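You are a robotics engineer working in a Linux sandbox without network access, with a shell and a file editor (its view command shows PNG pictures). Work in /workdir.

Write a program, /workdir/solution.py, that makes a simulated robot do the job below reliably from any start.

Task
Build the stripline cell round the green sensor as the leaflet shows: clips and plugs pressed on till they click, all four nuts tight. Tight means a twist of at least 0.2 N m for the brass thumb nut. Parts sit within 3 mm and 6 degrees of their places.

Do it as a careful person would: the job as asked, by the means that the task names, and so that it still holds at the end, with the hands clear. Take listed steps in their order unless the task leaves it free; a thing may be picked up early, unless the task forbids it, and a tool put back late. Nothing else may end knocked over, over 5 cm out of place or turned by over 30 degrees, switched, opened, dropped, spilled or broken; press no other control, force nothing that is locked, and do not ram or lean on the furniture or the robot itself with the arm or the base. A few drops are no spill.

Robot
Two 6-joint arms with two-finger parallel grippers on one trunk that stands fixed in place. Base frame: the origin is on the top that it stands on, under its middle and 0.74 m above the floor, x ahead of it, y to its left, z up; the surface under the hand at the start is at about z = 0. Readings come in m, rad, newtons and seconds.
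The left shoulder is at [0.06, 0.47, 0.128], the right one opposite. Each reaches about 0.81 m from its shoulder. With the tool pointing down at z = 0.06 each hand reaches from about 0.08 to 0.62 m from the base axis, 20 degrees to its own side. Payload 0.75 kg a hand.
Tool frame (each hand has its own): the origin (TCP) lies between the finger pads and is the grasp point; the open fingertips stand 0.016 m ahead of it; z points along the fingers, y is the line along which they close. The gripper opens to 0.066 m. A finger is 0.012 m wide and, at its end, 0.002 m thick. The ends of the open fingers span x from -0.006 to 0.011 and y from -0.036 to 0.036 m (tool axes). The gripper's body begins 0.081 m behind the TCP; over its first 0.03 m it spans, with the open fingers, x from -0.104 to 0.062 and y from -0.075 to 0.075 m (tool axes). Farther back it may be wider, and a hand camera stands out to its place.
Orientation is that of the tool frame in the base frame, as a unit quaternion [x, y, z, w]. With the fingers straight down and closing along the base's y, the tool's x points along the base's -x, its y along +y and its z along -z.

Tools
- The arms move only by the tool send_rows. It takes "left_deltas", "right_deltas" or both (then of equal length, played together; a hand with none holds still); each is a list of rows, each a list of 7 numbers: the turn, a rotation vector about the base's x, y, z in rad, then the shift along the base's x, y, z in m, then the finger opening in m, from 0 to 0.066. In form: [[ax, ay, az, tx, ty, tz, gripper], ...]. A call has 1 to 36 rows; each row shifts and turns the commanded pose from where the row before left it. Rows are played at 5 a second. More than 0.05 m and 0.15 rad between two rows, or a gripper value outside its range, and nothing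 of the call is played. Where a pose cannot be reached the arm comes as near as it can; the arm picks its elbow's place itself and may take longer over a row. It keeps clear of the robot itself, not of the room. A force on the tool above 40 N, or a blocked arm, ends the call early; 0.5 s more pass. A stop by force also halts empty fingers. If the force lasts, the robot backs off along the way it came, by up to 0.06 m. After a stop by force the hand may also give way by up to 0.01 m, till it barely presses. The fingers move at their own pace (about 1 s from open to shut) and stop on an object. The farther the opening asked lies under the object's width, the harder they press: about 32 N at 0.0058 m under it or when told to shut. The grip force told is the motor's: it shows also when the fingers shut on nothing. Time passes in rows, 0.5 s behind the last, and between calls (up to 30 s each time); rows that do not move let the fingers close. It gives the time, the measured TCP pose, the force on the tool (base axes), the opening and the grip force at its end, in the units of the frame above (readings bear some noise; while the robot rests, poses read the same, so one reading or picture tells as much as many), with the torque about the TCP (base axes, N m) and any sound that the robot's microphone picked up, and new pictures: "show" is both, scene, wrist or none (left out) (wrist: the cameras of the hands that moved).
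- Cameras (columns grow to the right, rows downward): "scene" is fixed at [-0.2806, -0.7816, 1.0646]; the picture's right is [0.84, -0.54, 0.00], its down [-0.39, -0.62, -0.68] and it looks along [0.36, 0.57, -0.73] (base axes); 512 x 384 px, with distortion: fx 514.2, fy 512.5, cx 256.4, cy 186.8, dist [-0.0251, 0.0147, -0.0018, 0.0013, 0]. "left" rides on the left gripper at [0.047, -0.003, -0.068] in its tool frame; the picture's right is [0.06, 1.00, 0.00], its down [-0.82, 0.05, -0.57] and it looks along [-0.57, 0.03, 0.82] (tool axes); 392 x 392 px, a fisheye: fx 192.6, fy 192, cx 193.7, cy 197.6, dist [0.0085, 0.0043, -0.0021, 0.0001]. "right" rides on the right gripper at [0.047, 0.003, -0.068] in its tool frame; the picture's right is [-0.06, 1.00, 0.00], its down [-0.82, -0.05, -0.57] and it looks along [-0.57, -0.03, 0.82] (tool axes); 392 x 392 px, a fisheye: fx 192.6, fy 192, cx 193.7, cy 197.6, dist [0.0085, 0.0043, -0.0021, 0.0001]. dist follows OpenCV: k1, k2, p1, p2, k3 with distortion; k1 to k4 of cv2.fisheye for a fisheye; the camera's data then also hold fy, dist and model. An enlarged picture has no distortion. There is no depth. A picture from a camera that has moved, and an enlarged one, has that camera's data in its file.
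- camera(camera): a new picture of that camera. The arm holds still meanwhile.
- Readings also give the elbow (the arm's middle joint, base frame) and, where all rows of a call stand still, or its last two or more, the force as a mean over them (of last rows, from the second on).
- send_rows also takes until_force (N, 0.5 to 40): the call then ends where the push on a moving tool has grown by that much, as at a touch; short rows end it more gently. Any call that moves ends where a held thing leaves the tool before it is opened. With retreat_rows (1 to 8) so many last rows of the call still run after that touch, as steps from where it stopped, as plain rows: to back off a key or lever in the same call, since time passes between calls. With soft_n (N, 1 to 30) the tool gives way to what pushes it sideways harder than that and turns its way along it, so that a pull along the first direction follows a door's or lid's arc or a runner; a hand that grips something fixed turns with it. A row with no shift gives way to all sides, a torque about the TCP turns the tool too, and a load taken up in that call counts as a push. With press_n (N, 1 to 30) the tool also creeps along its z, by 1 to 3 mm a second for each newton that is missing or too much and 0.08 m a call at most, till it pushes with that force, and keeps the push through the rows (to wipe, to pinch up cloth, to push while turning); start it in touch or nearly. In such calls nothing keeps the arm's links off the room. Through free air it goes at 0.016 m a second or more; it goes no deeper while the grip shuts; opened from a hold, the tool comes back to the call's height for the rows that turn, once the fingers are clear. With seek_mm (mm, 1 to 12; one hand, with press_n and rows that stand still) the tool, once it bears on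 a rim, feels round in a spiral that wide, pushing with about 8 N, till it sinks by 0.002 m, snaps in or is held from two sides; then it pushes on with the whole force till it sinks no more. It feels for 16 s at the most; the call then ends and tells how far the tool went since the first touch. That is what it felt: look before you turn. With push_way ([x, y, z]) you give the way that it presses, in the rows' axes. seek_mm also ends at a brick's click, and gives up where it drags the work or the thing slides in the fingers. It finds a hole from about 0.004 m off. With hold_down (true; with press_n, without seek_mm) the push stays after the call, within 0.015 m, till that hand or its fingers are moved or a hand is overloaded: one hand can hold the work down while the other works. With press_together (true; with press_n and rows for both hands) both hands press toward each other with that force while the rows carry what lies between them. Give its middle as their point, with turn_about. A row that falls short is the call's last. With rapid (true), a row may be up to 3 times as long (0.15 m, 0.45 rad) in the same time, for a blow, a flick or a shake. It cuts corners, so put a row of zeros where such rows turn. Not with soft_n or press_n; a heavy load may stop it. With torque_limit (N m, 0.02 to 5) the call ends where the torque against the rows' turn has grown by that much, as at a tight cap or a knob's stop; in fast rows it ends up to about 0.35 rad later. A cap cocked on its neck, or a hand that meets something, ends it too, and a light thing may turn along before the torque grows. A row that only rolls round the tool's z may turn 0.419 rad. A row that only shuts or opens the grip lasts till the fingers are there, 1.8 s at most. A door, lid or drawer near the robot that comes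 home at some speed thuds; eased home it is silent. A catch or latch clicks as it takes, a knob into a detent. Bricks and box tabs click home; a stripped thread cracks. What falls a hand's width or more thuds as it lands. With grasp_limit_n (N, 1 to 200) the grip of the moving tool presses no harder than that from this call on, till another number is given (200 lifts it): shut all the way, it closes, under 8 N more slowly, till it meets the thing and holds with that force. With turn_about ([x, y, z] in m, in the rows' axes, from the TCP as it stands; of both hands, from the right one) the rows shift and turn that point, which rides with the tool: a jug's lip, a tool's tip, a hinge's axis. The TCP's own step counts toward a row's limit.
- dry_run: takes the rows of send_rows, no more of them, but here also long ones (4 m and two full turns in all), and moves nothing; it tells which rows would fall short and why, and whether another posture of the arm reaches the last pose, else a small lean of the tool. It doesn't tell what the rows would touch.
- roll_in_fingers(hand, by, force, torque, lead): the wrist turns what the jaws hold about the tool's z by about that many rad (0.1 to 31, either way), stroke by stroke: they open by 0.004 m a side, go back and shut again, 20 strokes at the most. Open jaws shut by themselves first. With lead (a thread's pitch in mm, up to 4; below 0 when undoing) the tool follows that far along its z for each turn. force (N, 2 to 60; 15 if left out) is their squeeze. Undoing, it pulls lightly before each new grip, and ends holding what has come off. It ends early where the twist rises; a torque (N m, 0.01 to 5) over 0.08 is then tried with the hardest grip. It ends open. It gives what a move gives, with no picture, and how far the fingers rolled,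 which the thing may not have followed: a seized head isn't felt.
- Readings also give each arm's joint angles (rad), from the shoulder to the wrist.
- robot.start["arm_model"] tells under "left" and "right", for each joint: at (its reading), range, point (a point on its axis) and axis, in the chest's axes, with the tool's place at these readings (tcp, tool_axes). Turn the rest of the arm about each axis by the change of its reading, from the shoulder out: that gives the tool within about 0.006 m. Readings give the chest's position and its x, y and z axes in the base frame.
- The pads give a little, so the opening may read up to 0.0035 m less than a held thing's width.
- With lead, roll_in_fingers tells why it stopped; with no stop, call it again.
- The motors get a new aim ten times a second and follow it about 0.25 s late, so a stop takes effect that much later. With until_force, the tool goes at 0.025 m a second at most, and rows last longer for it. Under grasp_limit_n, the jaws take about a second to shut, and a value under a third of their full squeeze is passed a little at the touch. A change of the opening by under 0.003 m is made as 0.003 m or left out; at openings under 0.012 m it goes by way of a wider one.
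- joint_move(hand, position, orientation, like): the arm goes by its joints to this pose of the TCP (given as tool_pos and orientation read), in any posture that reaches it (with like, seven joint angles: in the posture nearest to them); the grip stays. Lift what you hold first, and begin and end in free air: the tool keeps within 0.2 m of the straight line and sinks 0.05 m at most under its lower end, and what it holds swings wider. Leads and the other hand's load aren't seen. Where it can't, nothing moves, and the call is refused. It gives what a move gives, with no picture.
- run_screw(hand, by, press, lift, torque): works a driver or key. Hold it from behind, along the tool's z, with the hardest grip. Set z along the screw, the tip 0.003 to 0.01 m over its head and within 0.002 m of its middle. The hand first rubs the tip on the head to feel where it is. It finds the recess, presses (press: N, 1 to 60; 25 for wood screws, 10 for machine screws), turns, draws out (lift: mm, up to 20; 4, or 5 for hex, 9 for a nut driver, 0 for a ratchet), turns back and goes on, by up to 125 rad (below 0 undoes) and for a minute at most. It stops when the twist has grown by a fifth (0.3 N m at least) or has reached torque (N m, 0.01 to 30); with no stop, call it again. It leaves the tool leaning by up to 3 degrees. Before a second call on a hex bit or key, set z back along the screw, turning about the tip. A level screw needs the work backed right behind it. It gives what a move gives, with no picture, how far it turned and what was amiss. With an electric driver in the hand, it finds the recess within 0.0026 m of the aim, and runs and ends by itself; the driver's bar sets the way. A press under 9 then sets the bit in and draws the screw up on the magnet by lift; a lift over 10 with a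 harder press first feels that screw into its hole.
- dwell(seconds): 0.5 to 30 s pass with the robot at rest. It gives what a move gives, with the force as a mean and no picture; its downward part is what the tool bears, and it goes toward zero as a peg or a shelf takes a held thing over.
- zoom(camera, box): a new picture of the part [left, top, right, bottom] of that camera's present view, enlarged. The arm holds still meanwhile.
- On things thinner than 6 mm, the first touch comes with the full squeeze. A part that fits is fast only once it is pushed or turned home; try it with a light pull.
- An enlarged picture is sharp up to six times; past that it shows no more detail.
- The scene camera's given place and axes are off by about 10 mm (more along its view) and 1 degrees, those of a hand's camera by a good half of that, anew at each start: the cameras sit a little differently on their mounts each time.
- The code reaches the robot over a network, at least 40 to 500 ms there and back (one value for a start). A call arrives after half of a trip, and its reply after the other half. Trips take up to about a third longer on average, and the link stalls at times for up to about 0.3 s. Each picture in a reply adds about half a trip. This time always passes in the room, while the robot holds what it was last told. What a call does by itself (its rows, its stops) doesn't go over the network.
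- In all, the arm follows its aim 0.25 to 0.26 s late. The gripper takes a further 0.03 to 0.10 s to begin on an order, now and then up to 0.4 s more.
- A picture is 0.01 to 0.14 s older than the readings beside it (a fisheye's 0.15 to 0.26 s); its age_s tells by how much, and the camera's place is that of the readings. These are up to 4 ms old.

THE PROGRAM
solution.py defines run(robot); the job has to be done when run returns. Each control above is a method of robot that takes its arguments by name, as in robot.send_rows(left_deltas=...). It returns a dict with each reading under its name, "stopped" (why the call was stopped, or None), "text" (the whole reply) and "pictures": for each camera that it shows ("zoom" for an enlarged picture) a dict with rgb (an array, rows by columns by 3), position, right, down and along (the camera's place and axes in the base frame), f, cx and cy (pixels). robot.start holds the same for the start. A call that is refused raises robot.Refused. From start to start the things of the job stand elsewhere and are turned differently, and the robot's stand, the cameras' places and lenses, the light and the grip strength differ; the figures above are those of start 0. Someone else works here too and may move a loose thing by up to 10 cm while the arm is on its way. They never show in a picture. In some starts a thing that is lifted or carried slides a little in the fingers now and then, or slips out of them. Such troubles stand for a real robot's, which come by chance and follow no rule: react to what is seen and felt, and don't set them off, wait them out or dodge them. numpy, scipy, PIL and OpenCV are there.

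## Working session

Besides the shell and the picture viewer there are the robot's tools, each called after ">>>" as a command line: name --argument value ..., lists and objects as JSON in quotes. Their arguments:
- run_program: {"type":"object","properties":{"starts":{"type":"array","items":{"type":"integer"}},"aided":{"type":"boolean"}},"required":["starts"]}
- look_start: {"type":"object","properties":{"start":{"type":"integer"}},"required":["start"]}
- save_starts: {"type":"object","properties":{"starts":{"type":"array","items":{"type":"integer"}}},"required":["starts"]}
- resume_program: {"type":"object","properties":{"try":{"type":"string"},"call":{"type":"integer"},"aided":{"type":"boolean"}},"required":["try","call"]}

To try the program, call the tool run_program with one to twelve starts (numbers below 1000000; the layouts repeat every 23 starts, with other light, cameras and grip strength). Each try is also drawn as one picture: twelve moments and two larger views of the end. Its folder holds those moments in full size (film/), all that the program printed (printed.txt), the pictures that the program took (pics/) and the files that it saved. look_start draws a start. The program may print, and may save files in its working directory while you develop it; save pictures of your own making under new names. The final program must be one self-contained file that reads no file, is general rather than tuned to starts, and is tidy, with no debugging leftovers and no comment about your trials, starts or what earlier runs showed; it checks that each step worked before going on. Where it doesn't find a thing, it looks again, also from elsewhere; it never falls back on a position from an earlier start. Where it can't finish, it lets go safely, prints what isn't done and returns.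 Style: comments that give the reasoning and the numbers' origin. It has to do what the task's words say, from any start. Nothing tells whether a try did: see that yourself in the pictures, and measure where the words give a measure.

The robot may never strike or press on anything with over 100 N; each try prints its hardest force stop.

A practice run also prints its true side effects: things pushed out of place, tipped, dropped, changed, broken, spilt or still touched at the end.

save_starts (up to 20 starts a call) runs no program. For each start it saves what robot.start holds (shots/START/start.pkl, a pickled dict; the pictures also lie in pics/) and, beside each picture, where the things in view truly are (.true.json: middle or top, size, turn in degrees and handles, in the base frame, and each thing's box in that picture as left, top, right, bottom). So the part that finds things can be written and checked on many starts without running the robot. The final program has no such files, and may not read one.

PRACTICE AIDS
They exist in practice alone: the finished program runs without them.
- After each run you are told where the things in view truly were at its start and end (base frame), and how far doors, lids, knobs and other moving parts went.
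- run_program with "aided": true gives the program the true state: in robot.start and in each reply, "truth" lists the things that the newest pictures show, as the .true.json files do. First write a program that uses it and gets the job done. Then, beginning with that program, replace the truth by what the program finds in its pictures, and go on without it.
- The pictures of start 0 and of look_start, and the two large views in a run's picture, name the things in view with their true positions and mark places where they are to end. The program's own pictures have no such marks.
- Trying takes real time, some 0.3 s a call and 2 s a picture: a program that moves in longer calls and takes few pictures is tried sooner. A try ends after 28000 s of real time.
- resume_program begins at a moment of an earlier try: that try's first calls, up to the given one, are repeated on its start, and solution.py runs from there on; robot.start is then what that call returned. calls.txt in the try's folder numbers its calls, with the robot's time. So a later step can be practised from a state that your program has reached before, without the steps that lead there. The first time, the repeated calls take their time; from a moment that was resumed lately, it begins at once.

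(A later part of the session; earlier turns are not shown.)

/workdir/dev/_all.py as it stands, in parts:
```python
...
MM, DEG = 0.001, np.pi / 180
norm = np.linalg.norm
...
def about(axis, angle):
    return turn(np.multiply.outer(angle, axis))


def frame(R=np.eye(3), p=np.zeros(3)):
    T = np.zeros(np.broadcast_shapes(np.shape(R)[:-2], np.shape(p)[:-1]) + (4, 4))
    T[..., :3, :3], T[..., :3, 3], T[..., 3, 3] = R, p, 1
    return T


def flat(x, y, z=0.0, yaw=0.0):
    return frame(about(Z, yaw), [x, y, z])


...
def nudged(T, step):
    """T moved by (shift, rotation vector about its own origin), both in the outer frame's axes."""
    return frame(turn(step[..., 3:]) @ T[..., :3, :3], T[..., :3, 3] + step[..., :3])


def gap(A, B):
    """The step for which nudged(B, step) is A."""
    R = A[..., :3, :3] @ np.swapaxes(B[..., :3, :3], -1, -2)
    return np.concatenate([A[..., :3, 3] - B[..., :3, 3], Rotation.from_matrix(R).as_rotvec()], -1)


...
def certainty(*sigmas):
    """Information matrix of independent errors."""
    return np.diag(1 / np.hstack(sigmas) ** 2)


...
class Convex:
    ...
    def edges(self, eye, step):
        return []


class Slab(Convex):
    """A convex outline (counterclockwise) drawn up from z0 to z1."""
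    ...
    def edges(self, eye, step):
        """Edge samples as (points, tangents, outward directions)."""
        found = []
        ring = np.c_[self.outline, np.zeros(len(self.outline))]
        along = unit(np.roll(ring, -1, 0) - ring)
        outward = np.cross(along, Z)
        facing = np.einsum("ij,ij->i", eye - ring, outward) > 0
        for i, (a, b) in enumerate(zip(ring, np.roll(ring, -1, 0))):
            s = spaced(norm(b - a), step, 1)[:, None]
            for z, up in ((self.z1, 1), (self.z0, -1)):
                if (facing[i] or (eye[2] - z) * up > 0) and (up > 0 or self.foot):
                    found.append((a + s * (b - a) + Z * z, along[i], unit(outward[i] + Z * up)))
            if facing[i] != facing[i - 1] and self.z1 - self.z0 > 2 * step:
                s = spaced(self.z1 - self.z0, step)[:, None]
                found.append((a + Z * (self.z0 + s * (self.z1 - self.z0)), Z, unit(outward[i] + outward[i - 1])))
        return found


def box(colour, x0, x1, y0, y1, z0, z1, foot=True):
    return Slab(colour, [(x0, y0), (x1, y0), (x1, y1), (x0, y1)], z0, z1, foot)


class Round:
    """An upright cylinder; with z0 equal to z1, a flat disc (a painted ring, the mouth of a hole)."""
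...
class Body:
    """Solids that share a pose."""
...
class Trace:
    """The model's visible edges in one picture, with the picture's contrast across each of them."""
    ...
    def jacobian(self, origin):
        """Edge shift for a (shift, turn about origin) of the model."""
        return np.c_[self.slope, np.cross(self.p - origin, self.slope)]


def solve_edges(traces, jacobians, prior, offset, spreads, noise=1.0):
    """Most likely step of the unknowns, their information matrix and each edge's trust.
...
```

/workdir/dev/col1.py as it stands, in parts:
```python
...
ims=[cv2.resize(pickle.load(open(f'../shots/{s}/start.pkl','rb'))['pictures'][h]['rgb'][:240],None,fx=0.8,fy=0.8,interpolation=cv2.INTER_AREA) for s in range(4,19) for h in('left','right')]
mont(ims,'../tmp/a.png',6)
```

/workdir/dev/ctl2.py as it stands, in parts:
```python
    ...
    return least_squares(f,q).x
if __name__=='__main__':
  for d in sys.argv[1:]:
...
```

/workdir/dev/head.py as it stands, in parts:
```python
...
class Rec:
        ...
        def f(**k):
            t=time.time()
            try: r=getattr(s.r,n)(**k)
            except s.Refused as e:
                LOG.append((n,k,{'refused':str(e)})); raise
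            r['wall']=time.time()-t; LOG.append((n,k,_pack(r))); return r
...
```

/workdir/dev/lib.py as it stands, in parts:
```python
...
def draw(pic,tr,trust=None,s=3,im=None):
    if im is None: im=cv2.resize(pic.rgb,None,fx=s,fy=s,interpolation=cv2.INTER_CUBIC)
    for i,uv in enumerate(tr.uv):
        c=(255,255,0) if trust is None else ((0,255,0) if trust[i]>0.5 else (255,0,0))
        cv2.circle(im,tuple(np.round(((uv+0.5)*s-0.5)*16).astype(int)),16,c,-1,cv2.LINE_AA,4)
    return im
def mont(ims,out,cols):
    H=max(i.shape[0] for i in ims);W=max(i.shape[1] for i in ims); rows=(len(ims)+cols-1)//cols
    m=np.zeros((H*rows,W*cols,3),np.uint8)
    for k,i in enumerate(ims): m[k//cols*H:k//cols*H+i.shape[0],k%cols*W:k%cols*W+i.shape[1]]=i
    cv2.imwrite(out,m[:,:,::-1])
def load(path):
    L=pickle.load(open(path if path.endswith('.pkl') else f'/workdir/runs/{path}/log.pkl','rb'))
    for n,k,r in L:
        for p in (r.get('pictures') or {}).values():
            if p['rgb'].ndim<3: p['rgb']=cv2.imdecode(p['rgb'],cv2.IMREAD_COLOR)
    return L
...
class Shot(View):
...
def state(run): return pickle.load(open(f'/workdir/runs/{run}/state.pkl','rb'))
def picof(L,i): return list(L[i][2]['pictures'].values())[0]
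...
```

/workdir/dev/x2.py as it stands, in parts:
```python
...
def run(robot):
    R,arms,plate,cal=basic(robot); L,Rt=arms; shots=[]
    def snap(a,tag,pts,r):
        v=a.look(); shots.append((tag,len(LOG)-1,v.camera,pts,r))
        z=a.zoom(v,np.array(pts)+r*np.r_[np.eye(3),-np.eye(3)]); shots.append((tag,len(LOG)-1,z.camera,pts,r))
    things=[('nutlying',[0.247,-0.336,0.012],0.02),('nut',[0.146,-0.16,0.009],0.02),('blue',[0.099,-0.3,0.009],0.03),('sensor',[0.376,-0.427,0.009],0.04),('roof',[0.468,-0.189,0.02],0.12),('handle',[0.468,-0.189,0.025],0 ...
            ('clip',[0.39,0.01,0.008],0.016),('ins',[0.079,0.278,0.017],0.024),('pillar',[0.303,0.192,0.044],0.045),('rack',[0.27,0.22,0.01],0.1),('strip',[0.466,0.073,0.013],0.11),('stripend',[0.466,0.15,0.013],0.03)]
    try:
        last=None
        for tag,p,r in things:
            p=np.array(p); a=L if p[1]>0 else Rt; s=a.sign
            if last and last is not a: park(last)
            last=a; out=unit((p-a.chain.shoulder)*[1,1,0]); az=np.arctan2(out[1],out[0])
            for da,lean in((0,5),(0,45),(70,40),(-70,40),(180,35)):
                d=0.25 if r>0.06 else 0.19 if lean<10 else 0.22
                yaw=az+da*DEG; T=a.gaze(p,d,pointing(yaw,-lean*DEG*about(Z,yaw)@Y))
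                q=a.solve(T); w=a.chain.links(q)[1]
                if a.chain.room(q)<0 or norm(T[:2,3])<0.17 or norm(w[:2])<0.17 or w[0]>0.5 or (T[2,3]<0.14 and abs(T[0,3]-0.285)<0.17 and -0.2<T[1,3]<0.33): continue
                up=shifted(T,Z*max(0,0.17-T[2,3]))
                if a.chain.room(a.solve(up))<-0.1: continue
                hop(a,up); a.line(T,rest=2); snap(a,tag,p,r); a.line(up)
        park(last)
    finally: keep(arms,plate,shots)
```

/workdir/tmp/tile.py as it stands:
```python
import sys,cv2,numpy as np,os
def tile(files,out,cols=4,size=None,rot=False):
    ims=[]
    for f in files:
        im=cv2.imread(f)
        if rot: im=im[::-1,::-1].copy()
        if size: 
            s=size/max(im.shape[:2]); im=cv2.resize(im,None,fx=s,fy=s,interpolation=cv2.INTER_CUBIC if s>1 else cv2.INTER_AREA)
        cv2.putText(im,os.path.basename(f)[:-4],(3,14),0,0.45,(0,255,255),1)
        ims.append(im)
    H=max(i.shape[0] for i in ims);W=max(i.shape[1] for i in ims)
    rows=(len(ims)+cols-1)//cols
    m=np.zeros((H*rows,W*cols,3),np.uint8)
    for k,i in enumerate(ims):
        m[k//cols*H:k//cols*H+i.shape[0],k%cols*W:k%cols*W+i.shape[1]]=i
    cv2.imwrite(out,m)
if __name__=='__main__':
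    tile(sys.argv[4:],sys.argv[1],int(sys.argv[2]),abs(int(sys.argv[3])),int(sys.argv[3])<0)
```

View /workdir/tmp/b.png

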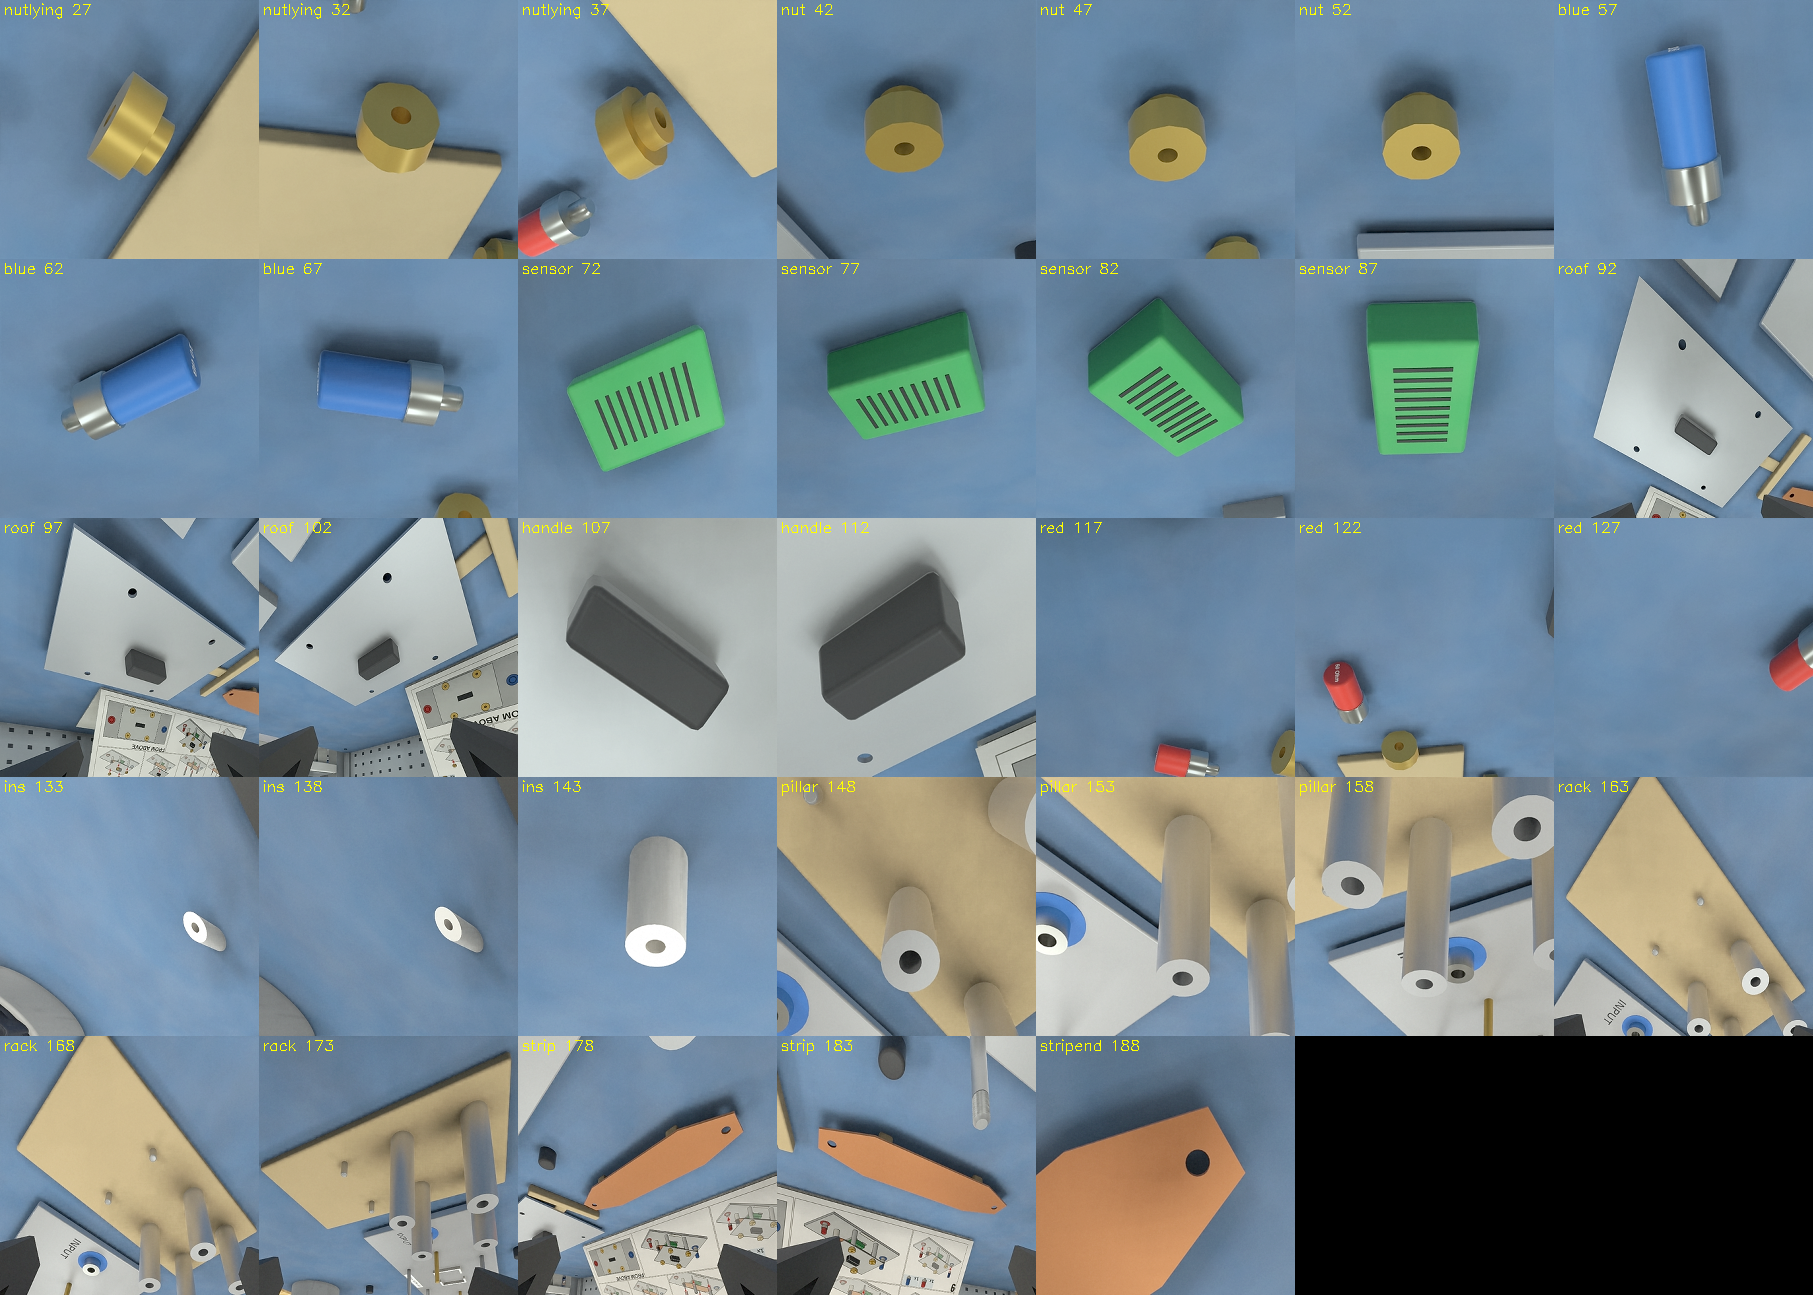

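```bash
cd /workdir/dev; cat > t3.py <<'EOF'
from lib import *
L=load('009_start5'); S=state('009_start5')
for i in range(128,143):
    n,k,r=L[i]
    if n=='send_rows':
        h='left' if 'left_deltas' in k else 'right'; d=np.array(k[h+'_deltas'])
        print(i,h,len(d),d.sum(0)[3:6],r['t'],r[h+'_tool_pos'],r[h+'_joint angles'],r['stopped'],[l for l in r['text'].split('\n') if not l.startswith(('left_','right_','chest','t:'))])
print([ (i,r['stopped'],[l for l in r['text'].split('\n') if not l.startswith(('left_','right_','chest','t:'))]) for i,(n,k,r) in enumerate(L) if n=='send_rows' and len(r['text'].split('\n'))>19])
EOF
python t3.py
cat > dimfit.py <<'EOF'
from lib import *
import _all
from scipy.spatial import cKDTree
def refine(build,D,keys,pose,vs,sched,camsig=(0.0007,0.002),posig=(0.003,0.1),others=(),shared=None):
    """vs: list of Shots; returns D, pose"""
    n=len(keys); cam0=[v.camera for v in vs]
    for sp in sched:
        B=Body('b',build(D),pose); Js=[];trs=[]; N=n+6+6*len(vs)
        for k,v in enumerate(vs):
            sc=v.f[0]/1200; tr=Trace(v,v.camera,[B],others,2*sp*max(sc,0.3)+2,pitch=5); eye=v.eye
            cache=[]; orig=_all.spaced
            def rec(l,s,least=2): r=orig(l,s,least); cache.append(r); return r
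            step=5*max(norm(B.at-eye),0.06)/v.f[0]
            _all.spaced=rec; p0=B.edges(eye,step)[0]; idx=cKDTree(p0).query(tr.p)[1]; J=np.zeros((tr.count,N))
            for j,key in enumerate(keys):
                it=iter(cache); _all.spaced=lambda l,s,least=2: next(it)
                D2=dict(D); D2[key]+=1e-7
                try: J[:,j]=np.einsum('ij,ij->i',(Body('p',build(D2),pose).edges(eye,step)[0]-p0)[idx]/1e-7,tr.slope)
                except Exception as e: pass
            _all.spaced=orig
            J[:,n:n+6]=tr.jacobian(B.at); J[:,n+6+6*k:n+12+6*k]=-tr.jacobian(eye); Js.append(J); trs.append(tr)
        prior=certainty([0.001]*n,[posig[0]]*3,[posig[1]]*3,([camsig[0]]*3+[camsig[1]]*3)*len(vs))
        off=np.r_[np.zeros(n+6),np.concatenate([gap(v.camera,c) for v,c in zip(vs,cam0)])]
        st,info,trusts=solve_edges(trs,Js,prior,off,sp*np.array([1,.8,.6,.5]))
        for j,key in enumerate(keys): D[key]+=st[j]
        pose=nudged(pose,st[n:n+6])
        for k,v in enumerate(vs): v.camera=nudged(v.camera,st[n+6+6*k:n+12+6*k])
    print({k:round(D[k]*1000,2) for k in keys},pose[:3,3].round(4),pose[:3,2].round(3),[round(t.mean(),2) for t in trusts])
    return pose,[draw(v,tr,t,1) for v,tr,t in zip(vs,trs,trusts)]
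def mm(**k): return {a:b*MM for a,b in k.items()}
def shots(run,tags,kinds=('zoom',)):
    L=load(run); S=state(run)
    return [Shot(picof(L,e[1]),e[2]) for e in S['extra'] if e[0] in tags and L[e[1]][0] in kinds]
def seek(build,D,poses,vs):
    best=None
    for p in poses:
        B=Body('b',build(D),p); sc=0
        for it in(12,8):
            trs=[Trace(v,v.camera,[B],[],2*it,pitch=8) for v in vs]
            st,_,tru=solve_edges(trs,[t.jacobian(B.at) for t in trs],certainty([0.004]*3,[0.1]*3),np.zeros(6),it*np.array([1,.7,.5,.4])); B.pose=nudged(B.pose,st)
        sc=np.concatenate(tru).mean()
        if best is None or sc>best[0]: best=(sc,B.pose)
    return best[1]
if __name__=='__main__':
    ims=[]; sch=[10,8,6,4,4,3,2,2]; R='009_start5'; off=np.array([0.002,-0.001,0])
    def disc(r,z,x=0,y=0): return Round('black',r,z,z,x,y)
    def around(p,tilt=0,back=0,n=1): return [frame(about(Z,a)@about(Y,tilt),p+np.array([dx,dy,0]))@flat(0,0,-back) for a in np.arange(n)*2*np.pi/n for dx in(-.004,0,.004) for dy in(-.004,0,.004)]
    def go(b,D,keys,tags,poses,k=2):
        vs=shots(R,tags); p=seek(b,D,poses,vs); p,i=refine(b,D,keys,p,vs,sch); ims.extend(i[:k]); return p
    nut=lambda D:[Round('brass',D['cr'],0,D['ch']),Round('brass',D['r'],D['ch'],D['h']),disc(D['b'],D['h']+1e-4),disc(D['b'],-1e-4)]
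    D=mm(cr=7,ch=5,r=12.7,h=17,b=3.3); go(nut,D,list(D),['nutlying'],around(np.array([0.247,-0.336,0.0125]),np.pi/2,0.0085,12),3)
    go(nut,D,['r','b'],['nut'],around(np.array([0.146,-0.16,0])),1)
    plug=lambda D:[Round('steel',D['pr'],-D['p'],0),Round('steel',D['cr'],0,D['ch']),Round('blue',D['r'],D['ch'],D['h'])]
    D=mm(pr=3.2,p=7,cr=9.5,ch=10,r=9,h=42); go(plug,D,list(D),['blue'],around(np.array([0.099,-0.3,0.009]),np.pi/2,0.0175,16))
    tube=lambda c:(lambda D:[Round(c,D['r'],0,D['h']),disc(D['b'],D['h']+1e-4)])
    D=mm(r=10,h=34,b=3.3); go(tube('white'),D,['r','b'],['ins'],around(np.array([0.079,0.278,0])),3)
    D=mm(r=9,h=72,b=3.5); go(tube('plate'),D,['r','b'],['pillar'],around(np.array([0.303,0.192,0.008])))
    def strip(D):
        o=[(D['L'],-D['e']),(D['L'],D['e']),(D['s'],D['w']),(-D['s'],D['w']),(-D['L'],D['e']),(-D['L'],-D['e']),(-D['s'],-D['w']),(D['s'],-D['w'])]
        return [Slab('copper',o,0,0.002),disc(D['b'],0.0021,0.09),disc(D['b'],0.0021,-0.09)]
    D=mm(L=100,e=11,s=55,w=24,b=3.5); go(strip,D,list(D),['strip','stripend'],[flat(0.466+dx,0.073+dy,0.012,np.pi/2) for dx in(-.004,0,.004) for dy in(-.004,0,.004)],3)
    roof=lambda D:[box('plate',-D['w'],D['w'],-D['L'],D['L'],0,D['t']),box('black',-D['hw'],D['hw'],-D['hl'],D['hl'],D['t'],D['h'])]+[disc(D['b'],D['t']+1e-4,s*D['x'],u*D['y']) for s in(1,-1) for u in(1,-1)]
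    D=mm(w=70,L=100,t=3,hw=8,hl=20,h=27,b=4,x=56,y=52); go(roof,D,list(D),['roof','handle'],[flat(0.468+dx,-0.189+dy,0.01,-3*DEG)@frame(about(X,t)) for dx in(-.004,.004) for dy in(-.004,.004) for t in(-.07,.07)],4)
    mont(ims,'../tmp/a.png',6)
EOF
python dimfit.py
```

```text
128 right 2 [0.0023 0.0026 0.04  ] 223.7 [0.1671, -0.3509, 0.1716] [1.456, -0.4, 0.0, 2.321, -0.489, 1.726, 2.386] None ["right joints allow a turn about the tool's z of: [0.524, -5.411]"]
129 right 16 [ 0.1392 -0.11    0.0785] 227.6 [0.3047, -0.4581, 0.2499] [0.054, -0.367, 0.0, 1.869, -0.005, 1.651, 0.03] None ["right joints allow a turn about the tool's z of: [2.967, -2.967]"]
130 left 15 [-0.2185 -0.1731 -0.0849] 229.8 [0.2398, 0.347, 0.2227] [0.599, -0.464, 0.0, 2.037, 0.002, 1.573, 0.086] stopped in row 8 (left hand): the arm was blocked (upper arm on something outside); the commanded pose is now the measured one ["left joints allow a turn about the tool's z of: [3.142, -2.967]", 'the left upper arm leant on something, up to 38 N', 'hardest press of base, trunk or arm so far: 37 N', 'stops so far: 1', 'stopped in row 8 (left hand): the arm was blocked (upper arm on something outside); the commanded pose is now the measured one']
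131 left 12 [-0.1575 -0.0655 -0.0773] 231.0 [0.2384, 0.3483, 0.2135] [0.599, -0.464, 0.0, 2.068, 0.0, 1.553, 0.059] stopped in row 3 (left hand): the arm was blocked (upper arm on something outside); the commanded pose is now the measured one ["left joints allow a turn about the tool's z of: [3.142, -2.967]", 'the left upper arm leant on something, up to 48 N', 'hardest press of base, trunk or arm so far: 47 N', 'stops so far: 2', 'stopped in row 3 (left hand): the arm was blocked (upper arm on something outside); the commanded pose is now the measured one']
134 left 10 [-0.1559 -0.0672 -0.0432] 232.9 [0.236, 0.3494, 0.2088] [0.599, -0.464, 0.0, 2.084, 0.003, 1.55, 0.052] stopped in row 3 (left hand): the arm was blocked (upper arm on something outside); the commanded pose is now the measured one ["left joints allow a turn about the tool's z of: [2.967, -2.967]", 'the left upper arm leant on something, up to 48 N', 'hardest press of base, trunk or arm so far: 47 N', 'stops so far: 3', 'stopped in row 3 (left hand): the arm was blocked (upper arm on something outside); the commanded pose is now the measured one']
135 left 16 [-0.239  -0.0422 -0.035 ] 234.0 [0.2342, 0.3475, 0.2079] [0.628, -0.456, 0.0, 2.08, -0.016, 1.557, 0.138] stopped in row 3 (left hand): the arm was blocked; the commanded pose is now the measured one ["left joints allow a turn about the tool's z of: [3.142, -2.793]", 'the left upper arm leant on something, up to 19 N', 'hardest press of base, trunk or arm so far: 47 N', 'stops so far: 4', 'stopped in row 3 (left hand): the arm was blocked; the commanded pose is now the measured one']
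136 left 15 [-0.2422 -0.0435 -0.0534] 235.1 [0.2345, 0.3499, 0.1989] [0.627, -0.459, 0.0, 2.114, -0.024, 1.527, 0.136] stopped in row 2 (left hand): the arm was blocked (upper arm on something outside); the commanded pose is now the measured one ["left joints allow a turn about the tool's z of: [3.142, -2.793]", 'the left upper arm leant on something, up to 51 N', 'hardest press of base, trunk or arm so far: 50 N', 'stops so far: 5', 'stopped in row 2 (left hand): the arm was blocked (upper arm on something outside); the commanded pose is now the measured one']
139 left 13 [-0.2421 -0.0458 -0.0179] 237.2 [0.2337, 0.3525, 0.1915] [0.627, -0.459, 0.0, 2.138, -0.033, 1.51, 0.154] stopped in row 2 (left hand): the arm was blocked (upper arm on something outside); the commanded pose is now the measured one ["left joints allow a turn about the tool's z of: [3.142, -2.793]", 'the left upper arm leant on something, up to 64 N', 'hardest press of base, trunk or arm so far: 63 N', 'stops so far: 6', 'stopped in row 2 (left hand): the arm was blocked (upper arm on something outside); the commanded pose is now the measured one']
140 left 23 [-0.0715 -0.0337 -0.0129] 242.6 [0.167, 0.3191, 0.1787] [0.377, -0.286, 0.0, 2.236, 0.539, 1.756, -2.314] None ["left joints allow a turn about the tool's z of: [0.698, -5.236]", 'hardest press of base, trunk or arm so far: 63 N', 'stops so far: 6']
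141 left 4 [-0.0048 -0.0006 -0.0282] 244.1 [0.1625, 0.3196, 0.1515] [0.396, -0.286, 0.0, 2.314, 0.522, 1.642, -2.349] None ["left joints allow a turn about the tool's z of: [0.698, -5.411]", 'hardest press of base, trunk or arm so far: 63 N', 'stops so far: 6']
[(1, None, ["right joints allow a turn about the tool's z of: [2.967, -2.967]"]), (2, None, ["left joints allow a turn about the tool's z of: [4.189, -1.92]"]), (4, None, ["left joints allow a turn about the tool's z of: [2.967, -2.967]"]), (6, None, ["left joints allow a turn about the tool's z of: [4.887, -1.047]"]), (8, None, ["left joints allow a turn about the tool's z of: [4.538, -1.396]"]), (10, None, ["left joints allow a turn about the tool's z of: [2.269, -3.84]"]), (12, None, ["left joints allow a turn about the tool's z of: [3.142, -2.793]"]), (13, None, ["right joints allow a turn about the tool's z of: [1.92, -4.014]"]), (15, None, ["right joints allow a turn about the tool's z of: [3.142, -2.967]"]), (17, None, ["right joints allow a turn about the tool's z of: [1.222, -4.887]"]), (19, None, ["right joints allow a turn about the tool's z of: [1.571, -4.538]"]), (21, None, ["right joints allow a turn about the tool's z of: [3.84, -2.094]"]), (23, None, ["right joints allow a turn about the tool's z of: [2.967, -2.967]"]), (24, None, ["right joints allow a turn about the tool's z of: [2.967, -2.967]"]), (25, None, ["right joints allow a turn about the tool's z of: [2.967, -2.967]"]), (28, None, ["right joints allow a turn about the tool's z of: [2.967, -2.967]"]), (29, None, ["right joints allow a turn about the tool's z of: [5.236, -0.698]"]), (30, None, ["right joints allow a turn about the tool's z of: [5.236, -0.698]"]), (33, None, ["right joints allow a turn about the tool's z of: [5.236, -0.698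]"]), (34, None, ["right joints allow a turn about the tool's z of: [0.873, -5.236]"]), (35, None, ["right joints allow a turn about the tool's z of: [0.698, -5.236]"]), (38, None, ["right joints allow a turn about the tool's z of: [0.698, -5.236]"]), (39, None, ["right joints allow a turn about the tool's z of: [3.142, -2.967]"]), (40, None, ["right joints allow a turn about the tool's z of: [3.142, -2.967]"]), (43, None, ["right joints allow a turn about the tool's z of: [3.142, -2.967]"]), (44, None, ["right joints allow a turn about the tool's z of: [5.061, -0.873]"]), (45, None, ["right joints allow a turn about the tool's z of: [5.061, -0.873]"]), (48, None, ["right joints allow a turn about the tool's z of: [5.061, -0.873]"]), (49, None, ["right joints allow a turn about the tool's z of: [1.047, -5.061]"]), (50, None, ["right joints allow a turn about the tool's z of: [0.873, -5.061]"]), (53, None, ["right joints allow a turn about the tool's z of: [0.873, -5.061]"]), (54, None, ["right joints allow a turn about the tool's z of: [2.967, -2.967]"]), (55, None, ["right joints allow a turn about the tool's z of: [2.967, -2.967]"]), (58, None, ["right joints allow a turn about the tool's z of: [2.967, -2.967]"]), (59, None, ["right joints allow a turn about the tool's z of: [5.411, -0.524]"]), (60, None, ["right joints allow a turn about the tool's z of: [5.411, -0.524]"]), (63, None, ["right joints allow a turn about the tool's z of: [5.411, -0.524]"]), (64, None, ["right joints allow a turn about the tool's z of: [0.698, -5.411]"]), (65, None, ["right joints allow a turn about the tool's z of: [0.524, -5.411]"]), (68, None, ["right joints allow a turn about the tool's z of: [0.698, -5.411]"]), (69, None, ["right joints allow a turn about the tool's z of: [2.967, -2.967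]"]), (70, None, ["right joints allow a turn about the tool's z of: [2.967, -2.967]"]), (73, None, ["right joints allow a turn about the tool's z of: [2.967, -2.967]"]), (74, None, ["right joints allow a turn about the tool's z of: [3.142, -2.967]"]), (75, None, ["right joints allow a turn about the tool's z of: [3.142, -2.967]"]), (78, None, ["right joints allow a turn about the tool's z of: [3.142, -2.967]"]), (79, None, ["right joints allow a turn about the tool's z of: [5.061, -0.873]"]), (80, None, ["right joints allow a turn about the tool's z of: [5.061, -0.873]"]), (83, None, ["right joints allow a turn about the tool's z of: [5.061, -0.873]"]), (84, None, ["right joints allow a turn about the tool's z of: [1.047, -5.061]"]), (85, None, ["right joints allow a turn about the tool's z of: [0.873, -5.061]"]), (88, None, ["right joints allow a turn about the tool's z of: [0.873, -5.061]"]), (89, None, ["right joints allow a turn about the tool's z of: [2.967, -2.967]"]), (90, None, ["right joints allow a turn about the tool's z of: [2.967, -2.967]"]), (93, None, ["right joints allow a turn about the tool's z of: [2.967, -2.967]"]), (94, None, ["right joints allow a turn about the tool's z of: [3.142, -2.967]"]), (95, None, ["right joints allow a turn about the tool's z of: [3.142, -2.967]"]), (98, None, ["right joints allow a turn about the tool's z of: [3.142, -2.967]"]), (99, None, ["right joints allow a turn about the tool's z of: [1.222, -4.712]"]), (100, None, ["right joints allow a turn about the tool's z of: [1.222, -4.712]"]), (103, None, ["right joints allow a turn about the tool's z of: [1.222, -4.712]"]), (104, None, ["right joints allow a turn about the tool's z of: [2.967, -2.967]"]), (105, None, ["right joints allow a turn about the tool's z of: [2.967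, -2.967]"]), (108, None, ["right joints allow a turn about the tool's z of: [2.967, -2.967]"]), (109, None, ["right joints allow a turn about the tool's z of: [1.222, -4.712]"]), (110, None, ["right joints allow a turn about the tool's z of: [1.222, -4.712]"]), (113, None, ["right joints allow a turn about the tool's z of: [1.222, -4.712]"]), (114, None, ["right joints allow a turn about the tool's z of: [2.967, -2.967]"]), (115, None, ["right joints allow a turn about the tool's z of: [2.967, -2.967]"]), (118, None, ["right joints allow a turn about the tool's z of: [2.967, -2.967]"]), (119, None, ["right joints allow a turn about the tool's z of: [5.411, -0.524]"]), (120, None, ["right joints allow a turn about the tool's z of: [5.411, -0.524]"]), (123, None, ["right joints allow a turn about the tool's z of: [5.411, -0.524]"]), (124, None, ["right joints allow a turn about the tool's z of: [0.698, -5.411]"]), (125, None, ["right joints allow a turn about the tool's z of: [0.524, -5.411]"]), (128, None, ["right joints allow a turn about the tool's z of: [0.524, -5.411]"]), (129, None, ["right joints allow a turn about the tool's z of: [2.967, -2.967]"]), (130, 'stopped in row 8 (left hand): the arm was blocked (upper arm on something outside); the commanded pose is now the measured one', ["left joints allow a turn about the tool's z of: [3.142, -2.967]", 'the left upper arm leant on something, up to 38 N', 'hardest press of base, trunk or arm so far: 37 N', 'stops so far: 1', 'stopped in row 8 (left hand): the arm was blocked (upper arm on something outside); the commanded pose is now the measured one']), (131, 'stopped in row 3 (left hand): the arm was blocked (upper arm on something outside); the commanded pose is now the measured one', ["left joints allow a turn about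 the tool's z of: [3.142, -2.967]", 'the left upper arm leant on something, up to 48 N', 'hardest press of base, trunk or arm so far: 47 N', 'stops so far: 2', 'stopped in row 3 (left hand): the arm was blocked (upper arm on something outside); the commanded pose is now the measured one']), (134, 'stopped in row 3 (left hand): the arm was blocked (upper arm on something outside); the commanded pose is now the measured one', ["left joints allow a turn about the tool's z of: [2.967, -2.967]", 'the left upper arm leant on something, up to 48 N', 'hardest press of base, trunk or arm so far: 47 N', 'stops so far: 3', 'stopped in row 3 (left hand): the arm was blocked (upper arm on something outside); the commanded pose is now the measured one']), (135, 'stopped in row 3 (left hand): the arm was blocked; the commanded pose is now the measured one', ["left joints allow a turn about the tool's z of: [3.142, -2.793]", 'the left upper arm leant on something, up to 19 N', 'hardest press of base, trunk or arm so far: 47 N', 'stops so far: 4', 'stopped in row 3 (left hand): the arm was blocked; the commanded pose is now the measured one']), (136, 'stopped in row 2 (left hand): the arm was blocked (upper arm on something outside); the commanded pose is now the measured one', ["left joints allow a turn about the tool's z of: [3.142, -2.793]", 'the left upper arm leant on something, up to 51 N', 'hardest press of base, trunk or arm so far: 50 N', 'stops so far: 5', 'stopped in row 2 (left hand): the arm was blocked (upper arm on something outside); the commanded pose is now the measured one']), (139, 'stopped in row 2 (left hand): the arm was blocked (upper arm on something outside); the commanded pose is now the measured one', ["left joints allow a turn about the tool's z of: [3.142, -2.793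]", 'the left upper arm leant on something, up to 64 N', 'hardest press of base, trunk or arm so far: 63 N', 'stops so far: 6', 'stopped in row 2 (left hand): the arm was blocked (upper arm on something outside); the commanded pose is now the measured one']), (140, None, ["left joints allow a turn about the tool's z of: [0.698, -5.236]", 'hardest press of base, trunk or arm so far: 63 N', 'stops so far: 6']), (141, None, ["left joints allow a turn about the tool's z of: [0.698, -5.411]", 'hardest press of base, trunk or arm so far: 63 N', 'stops so far: 6']), (144, None, ["left joints allow a turn about the tool's z of: [0.698, -5.236]", 'hardest press of base, trunk or arm so far: 63 N', 'stops so far: 6']), (145, None, ["left joints allow a turn about the tool's z of: [2.967, -2.967]", 'hardest press of base, trunk or arm so far: 63 N', 'stops so far: 6']), (146, None, ["left joints allow a turn about the tool's z of: [2.967, -2.967]", 'hardest press of base, trunk or arm so far: 63 N', 'stops so far: 6']), (149, None, ["left joints allow a turn about the tool's z of: [2.967, -2.967]", 'hardest press of base, trunk or arm so far: 63 N', 'stops so far: 6']), (150, 'stopped in row 6 (left hand): the arm was blocked (upper arm on something outside); the commanded pose is now the measured one', ["left joints allow a turn about the tool's z of: [2.967, -2.967]", 'the left upper arm leant on something, up to 56 N', 'hardest press of base, trunk or arm so far: 63 N', 'stops so far: 7', 'stopped in row 6 (left hand): the arm was blocked (upper arm on something outside); the commanded pose is now the measured one']), (151, 'stopped in row 3 (left hand): the arm was blocked (upper arm on something outside); the commanded pose is now the measured one', ["left joints allow a turn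 about the tool's z of: [2.967, -2.967]", 'the left upper arm leant on something, up to 50 N', 'hardest press of base, trunk or arm so far: 63 N', 'stops so far: 8', 'stopped in row 3 (left hand): the arm was blocked (upper arm on something outside); the commanded pose is now the measured one']), (154, 'stopped in row 3 (left hand): the arm was blocked (upper arm on something outside); the commanded pose is now the measured one', ["left joints allow a turn about the tool's z of: [2.967, -2.967]", 'the left upper arm leant on something, up to 51 N', 'hardest press of base, trunk or arm so far: 63 N', 'stops so far: 9', 'stopped in row 3 (left hand): the arm was blocked (upper arm on something outside); the commanded pose is now the measured one']), (155, None, ["left joints allow a turn about the tool's z of: [1.047, -4.887]", 'the left upper arm leant on something, up to 23 N', 'hardest press of base, trunk or arm so far: 63 N', 'stops so far: 9']), (156, None, ["left joints allow a turn about the tool's z of: [1.047, -4.887]", 'hardest press of base, trunk or arm so far: 63 N', 'stops so far: 9']), (159, None, ["left joints allow a turn about the tool's z of: [1.047, -4.887]", 'hardest press of base, trunk or arm so far: 63 N', 'stops so far: 9']), (160, None, ["left joints allow a turn about the tool's z of: [2.967, -2.967]", 'hardest press of base, trunk or arm so far: 63 N', 'stops so far: 9']), (161, None, ["left joints allow a turn about the tool's z of: [2.967, -2.967]", 'hardest press of base, trunk or arm so far: 63 N', 'stops so far: 9']), (164, None, ["left joints allow a turn about the tool's z of: [2.967, -2.967]", 'hardest press of base, trunk or arm so far: 63 N', 'stops so far: 9']), (165, 'stopped in row 4 (left hand): the arm was blocked (upper arm on something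 outside); the commanded pose is now the measured one', ["left joints allow a turn about the tool's z of: [2.967, -2.967]", 'the left upper arm leant on something, up to 58 N', 'hardest press of base, trunk or arm so far: 63 N', 'stops so far: 10', 'stopped in row 4 (left hand): the arm was blocked (upper arm on something outside); the commanded pose is now the measured one']), (166, 'stopped in row 3 (left hand): the arm was blocked (upper arm on something outside); the commanded pose is now the measured one', ["left joints allow a turn about the tool's z of: [2.967, -2.967]", 'the left upper arm leant on something, up to 46 N', 'hardest press of base, trunk or arm so far: 63 N', 'stops so far: 11', 'stopped in row 3 (left hand): the arm was blocked (upper arm on something outside); the commanded pose is now the measured one']), (169, 'stopped in row 3 (left hand): the arm was blocked (upper arm on something outside); the commanded pose is now the measured one', ["left joints allow a turn about the tool's z of: [2.967, -2.967]", 'the left upper arm leant on something, up to 50 N', 'hardest press of base, trunk or arm so far: 63 N', 'stops so far: 12', 'stopped in row 3 (left hand): the arm was blocked (upper arm on something outside); the commanded pose is now the measured one']), (170, None, ["left joints allow a turn about the tool's z of: [1.047, -5.061]", 'the left upper arm leant on something, up to 16 N', 'hardest press of base, trunk or arm so far: 63 N', 'stops so far: 12']), (171, None, ["left joints allow a turn about the tool's z of: [0.873, -5.061]", 'hardest press of base, trunk or arm so far: 63 N', 'stops so far: 12']), (174, None, ["left joints allow a turn about the tool's z of: [0.873, -5.061]", 'hardest press of base, trunk or arm so far: 63 N', 'stops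 so far: 12']), (175, None, ["left joints allow a turn about the tool's z of: [3.142, -2.967]", 'hardest press of base, trunk or arm so far: 63 N', 'stops so far: 12']), (176, None, ["left joints allow a turn about the tool's z of: [2.967, -2.967]", 'hardest press of base, trunk or arm so far: 63 N', 'stops so far: 12']), (179, None, ["left joints allow a turn about the tool's z of: [2.967, -2.967]", 'hardest press of base, trunk or arm so far: 63 N', 'stops so far: 12']), (180, None, ["left joints allow a turn about the tool's z of: [4.712, -1.396]", 'hardest press of base, trunk or arm so far: 63 N', 'stops so far: 12']), (181, None, ["left joints allow a turn about the tool's z of: [4.712, -1.222]", 'hardest press of base, trunk or arm so far: 63 N', 'stops so far: 12']), (184, None, ["left joints allow a turn about the tool's z of: [4.712, -1.222]", 'hardest press of base, trunk or arm so far: 63 N', 'stops so far: 12']), (185, None, ["left joints allow a turn about the tool's z of: [2.967, -2.967]", 'hardest press of base, trunk or arm so far: 63 N', 'stops so far: 12']), (186, None, ["left joints allow a turn about the tool's z of: [2.967, -2.967]", 'hardest press of base, trunk or arm so far: 63 N', 'stops so far: 12']), (189, None, ["left joints allow a turn about the tool's z of: [2.967, -2.967]", 'hardest press of base, trunk or arm so far: 63 N', 'stops so far: 12']), (190, None, ["left joints allow a turn about the tool's z of: [3.142, -2.967]", 'hardest press of base, trunk or arm so far: 63 N', 'stops so far: 12'])]
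{'cr': np.float64(7.93), 'ch': np.float64(5.98), 'r': np.float64(12.73), 'h': np.float64(16.99), 'b': np.float64(3.35)} [ 0.2446 -0.3281  0.0104] [-0.002 -1.     0.   ] [np.float64(0.77), np.float64(0.77), np.float64(0.78)]
{'r': np.float64(12.78), 'b': np.float64(3.29)} [ 0.1454 -0.1613 -0.0028] [-0.002  0.004  1.   ] [np.float64(0.84), np.float64(0.83), np.float64(0.82)]
{'pr': np.float64(3.1), 'p': np.float64(8.5), 'cr': np.float64(9.33), 'ch': np.float64(10.93), 'r': np.float64(8.25), 'h': np.float64(39.63)} [ 0.0987 -0.2847  0.0077] [-0.111 -0.993 -0.037] [np.float64(0.61), np.float64(0.66), np.float64(0.67)]
{'r': np.float64(9.97), 'b': np.float64(3.2)} [ 0.0834  0.2797 -0.0029] [0.004 0.003 1.   ] [np.float64(0.86), np.float64(0.86), np.float64(0.86)]
{'r': np.float64(9.11), 'b': np.float64(3.39)} [0.3054 0.1892 0.0042] [-0.002 -0.     1.   ] [np.float64(0.54), np.float64(0.07), np.float64(0.51)]
{'L': np.float64(99.97), 'e': np.float64(9.93), 's': np.float64(60.23), 'w': np.float64(23.81), 'b': np.float64(3.37)} [0.4674 0.0707 0.0105] [-0.018  0.003  1.   ] [np.float64(0.85), np.float64(0.85), np.float64(0.84)]
{'w': np.float64(69.78), 'L': np.float64(99.47), 't': np.float64(0.19), 'hw': np.float64(8.49), 'hl': np.float64(24.28), 'h': np.float64(21.76), 'b': np.float64(3.43), 'x': np.float64(55.62), 'y': np.float64(51.74)} [ 0.4664 -0.1928  0.0129] [-0.006  0.07   0.998] [np.float64(0.82), np.float64(0.82), np.float64(0.84), np.float64(0.5), np.float64(0.71)]
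```

View /workdir/tmp/a.png

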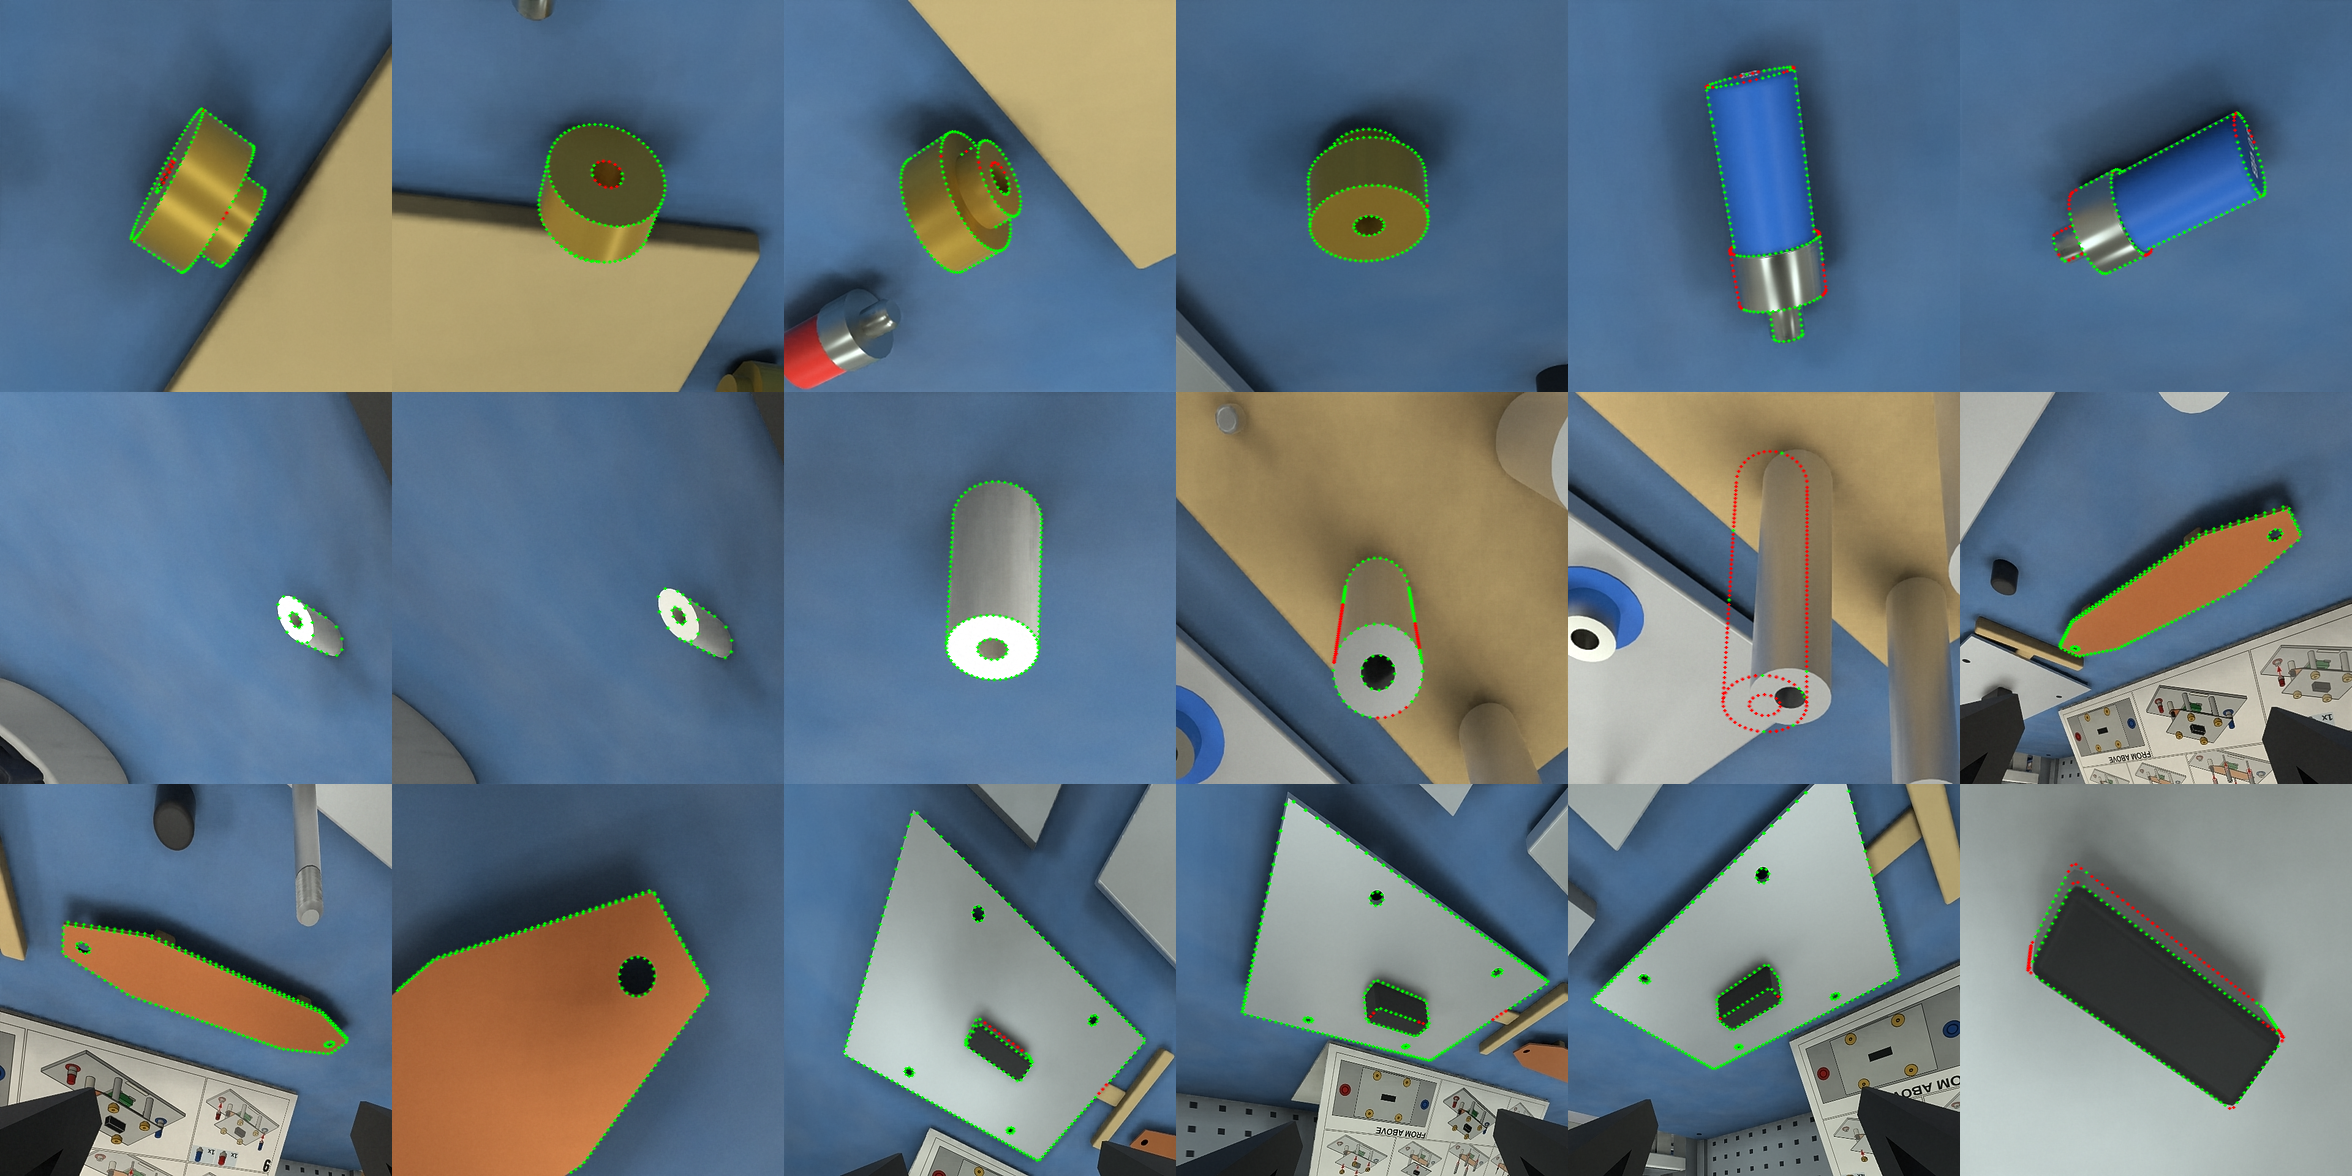

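```bash
cd /workdir/dev
cat > t3.py <<'EOF'
from lib import *
L=load('009_start5')
for i,(n,k,r) in enumerate(L):
    if n=='send_rows' and r['stopped']: print(i,r['left_joint angles'][:4],r['left_elbow'])
print(min((r['right_joint angles'][1],r['right_elbow']) for n,k,r in L if n=='send_rows'))
EOF
python t3.py; cd ..; ls runs/009_start5/film; python tmp/tile.py tmp/a.png 4 500 shots/{5,1,2,3,4,6,7,8}/pics/000_scene.png
```

```text
130 [0.599, -0.464, 0.0, 2.037] [-0.0071, 0.516, 0.4229]
131 [0.599, -0.464, 0.0, 2.068] [-0.0071, 0.516, 0.4229]
134 [0.599, -0.464, 0.0, 2.084] [-0.0071, 0.516, 0.4229]
135 [0.628, -0.456, 0.0, 2.08] [-0.004, 0.5159, 0.4242]
136 [0.627, -0.459, 0.0, 2.114] [-0.0041, 0.517, 0.4231]
139 [0.627, -0.459, 0.0, 2.138] [-0.0041, 0.517, 0.4231]
150 [0.826, -0.461, 0.0, 2.258] [0.0062, 0.5291, 0.4229]
151 [0.826, -0.461, 0.0, 2.318] [0.0062, 0.5291, 0.4229]
154 [0.824, -0.461, 0.0, 2.356] [0.0062, 0.5291, 0.4229]
165 [0.841, -0.463, 0.0, 2.131] [0.0062, 0.5301, 0.4231]
166 [0.841, -0.463, 0.0, 2.224] [0.0062, 0.5301, 0.4231]
169 [0.841, -0.463, 0.002, 2.258] [0.0062, 0.5301, 0.4231]
(-0.984, [-0.156, -0.4938, 0.3439])
00_0s.png
01_22s.png
02_49s.png
03_64s.png
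04_91s.png
05_116s.png
06_144s.png
07_169s.png
08_201s.png
09_224s.png
10_264s.png
11_310s.png
```

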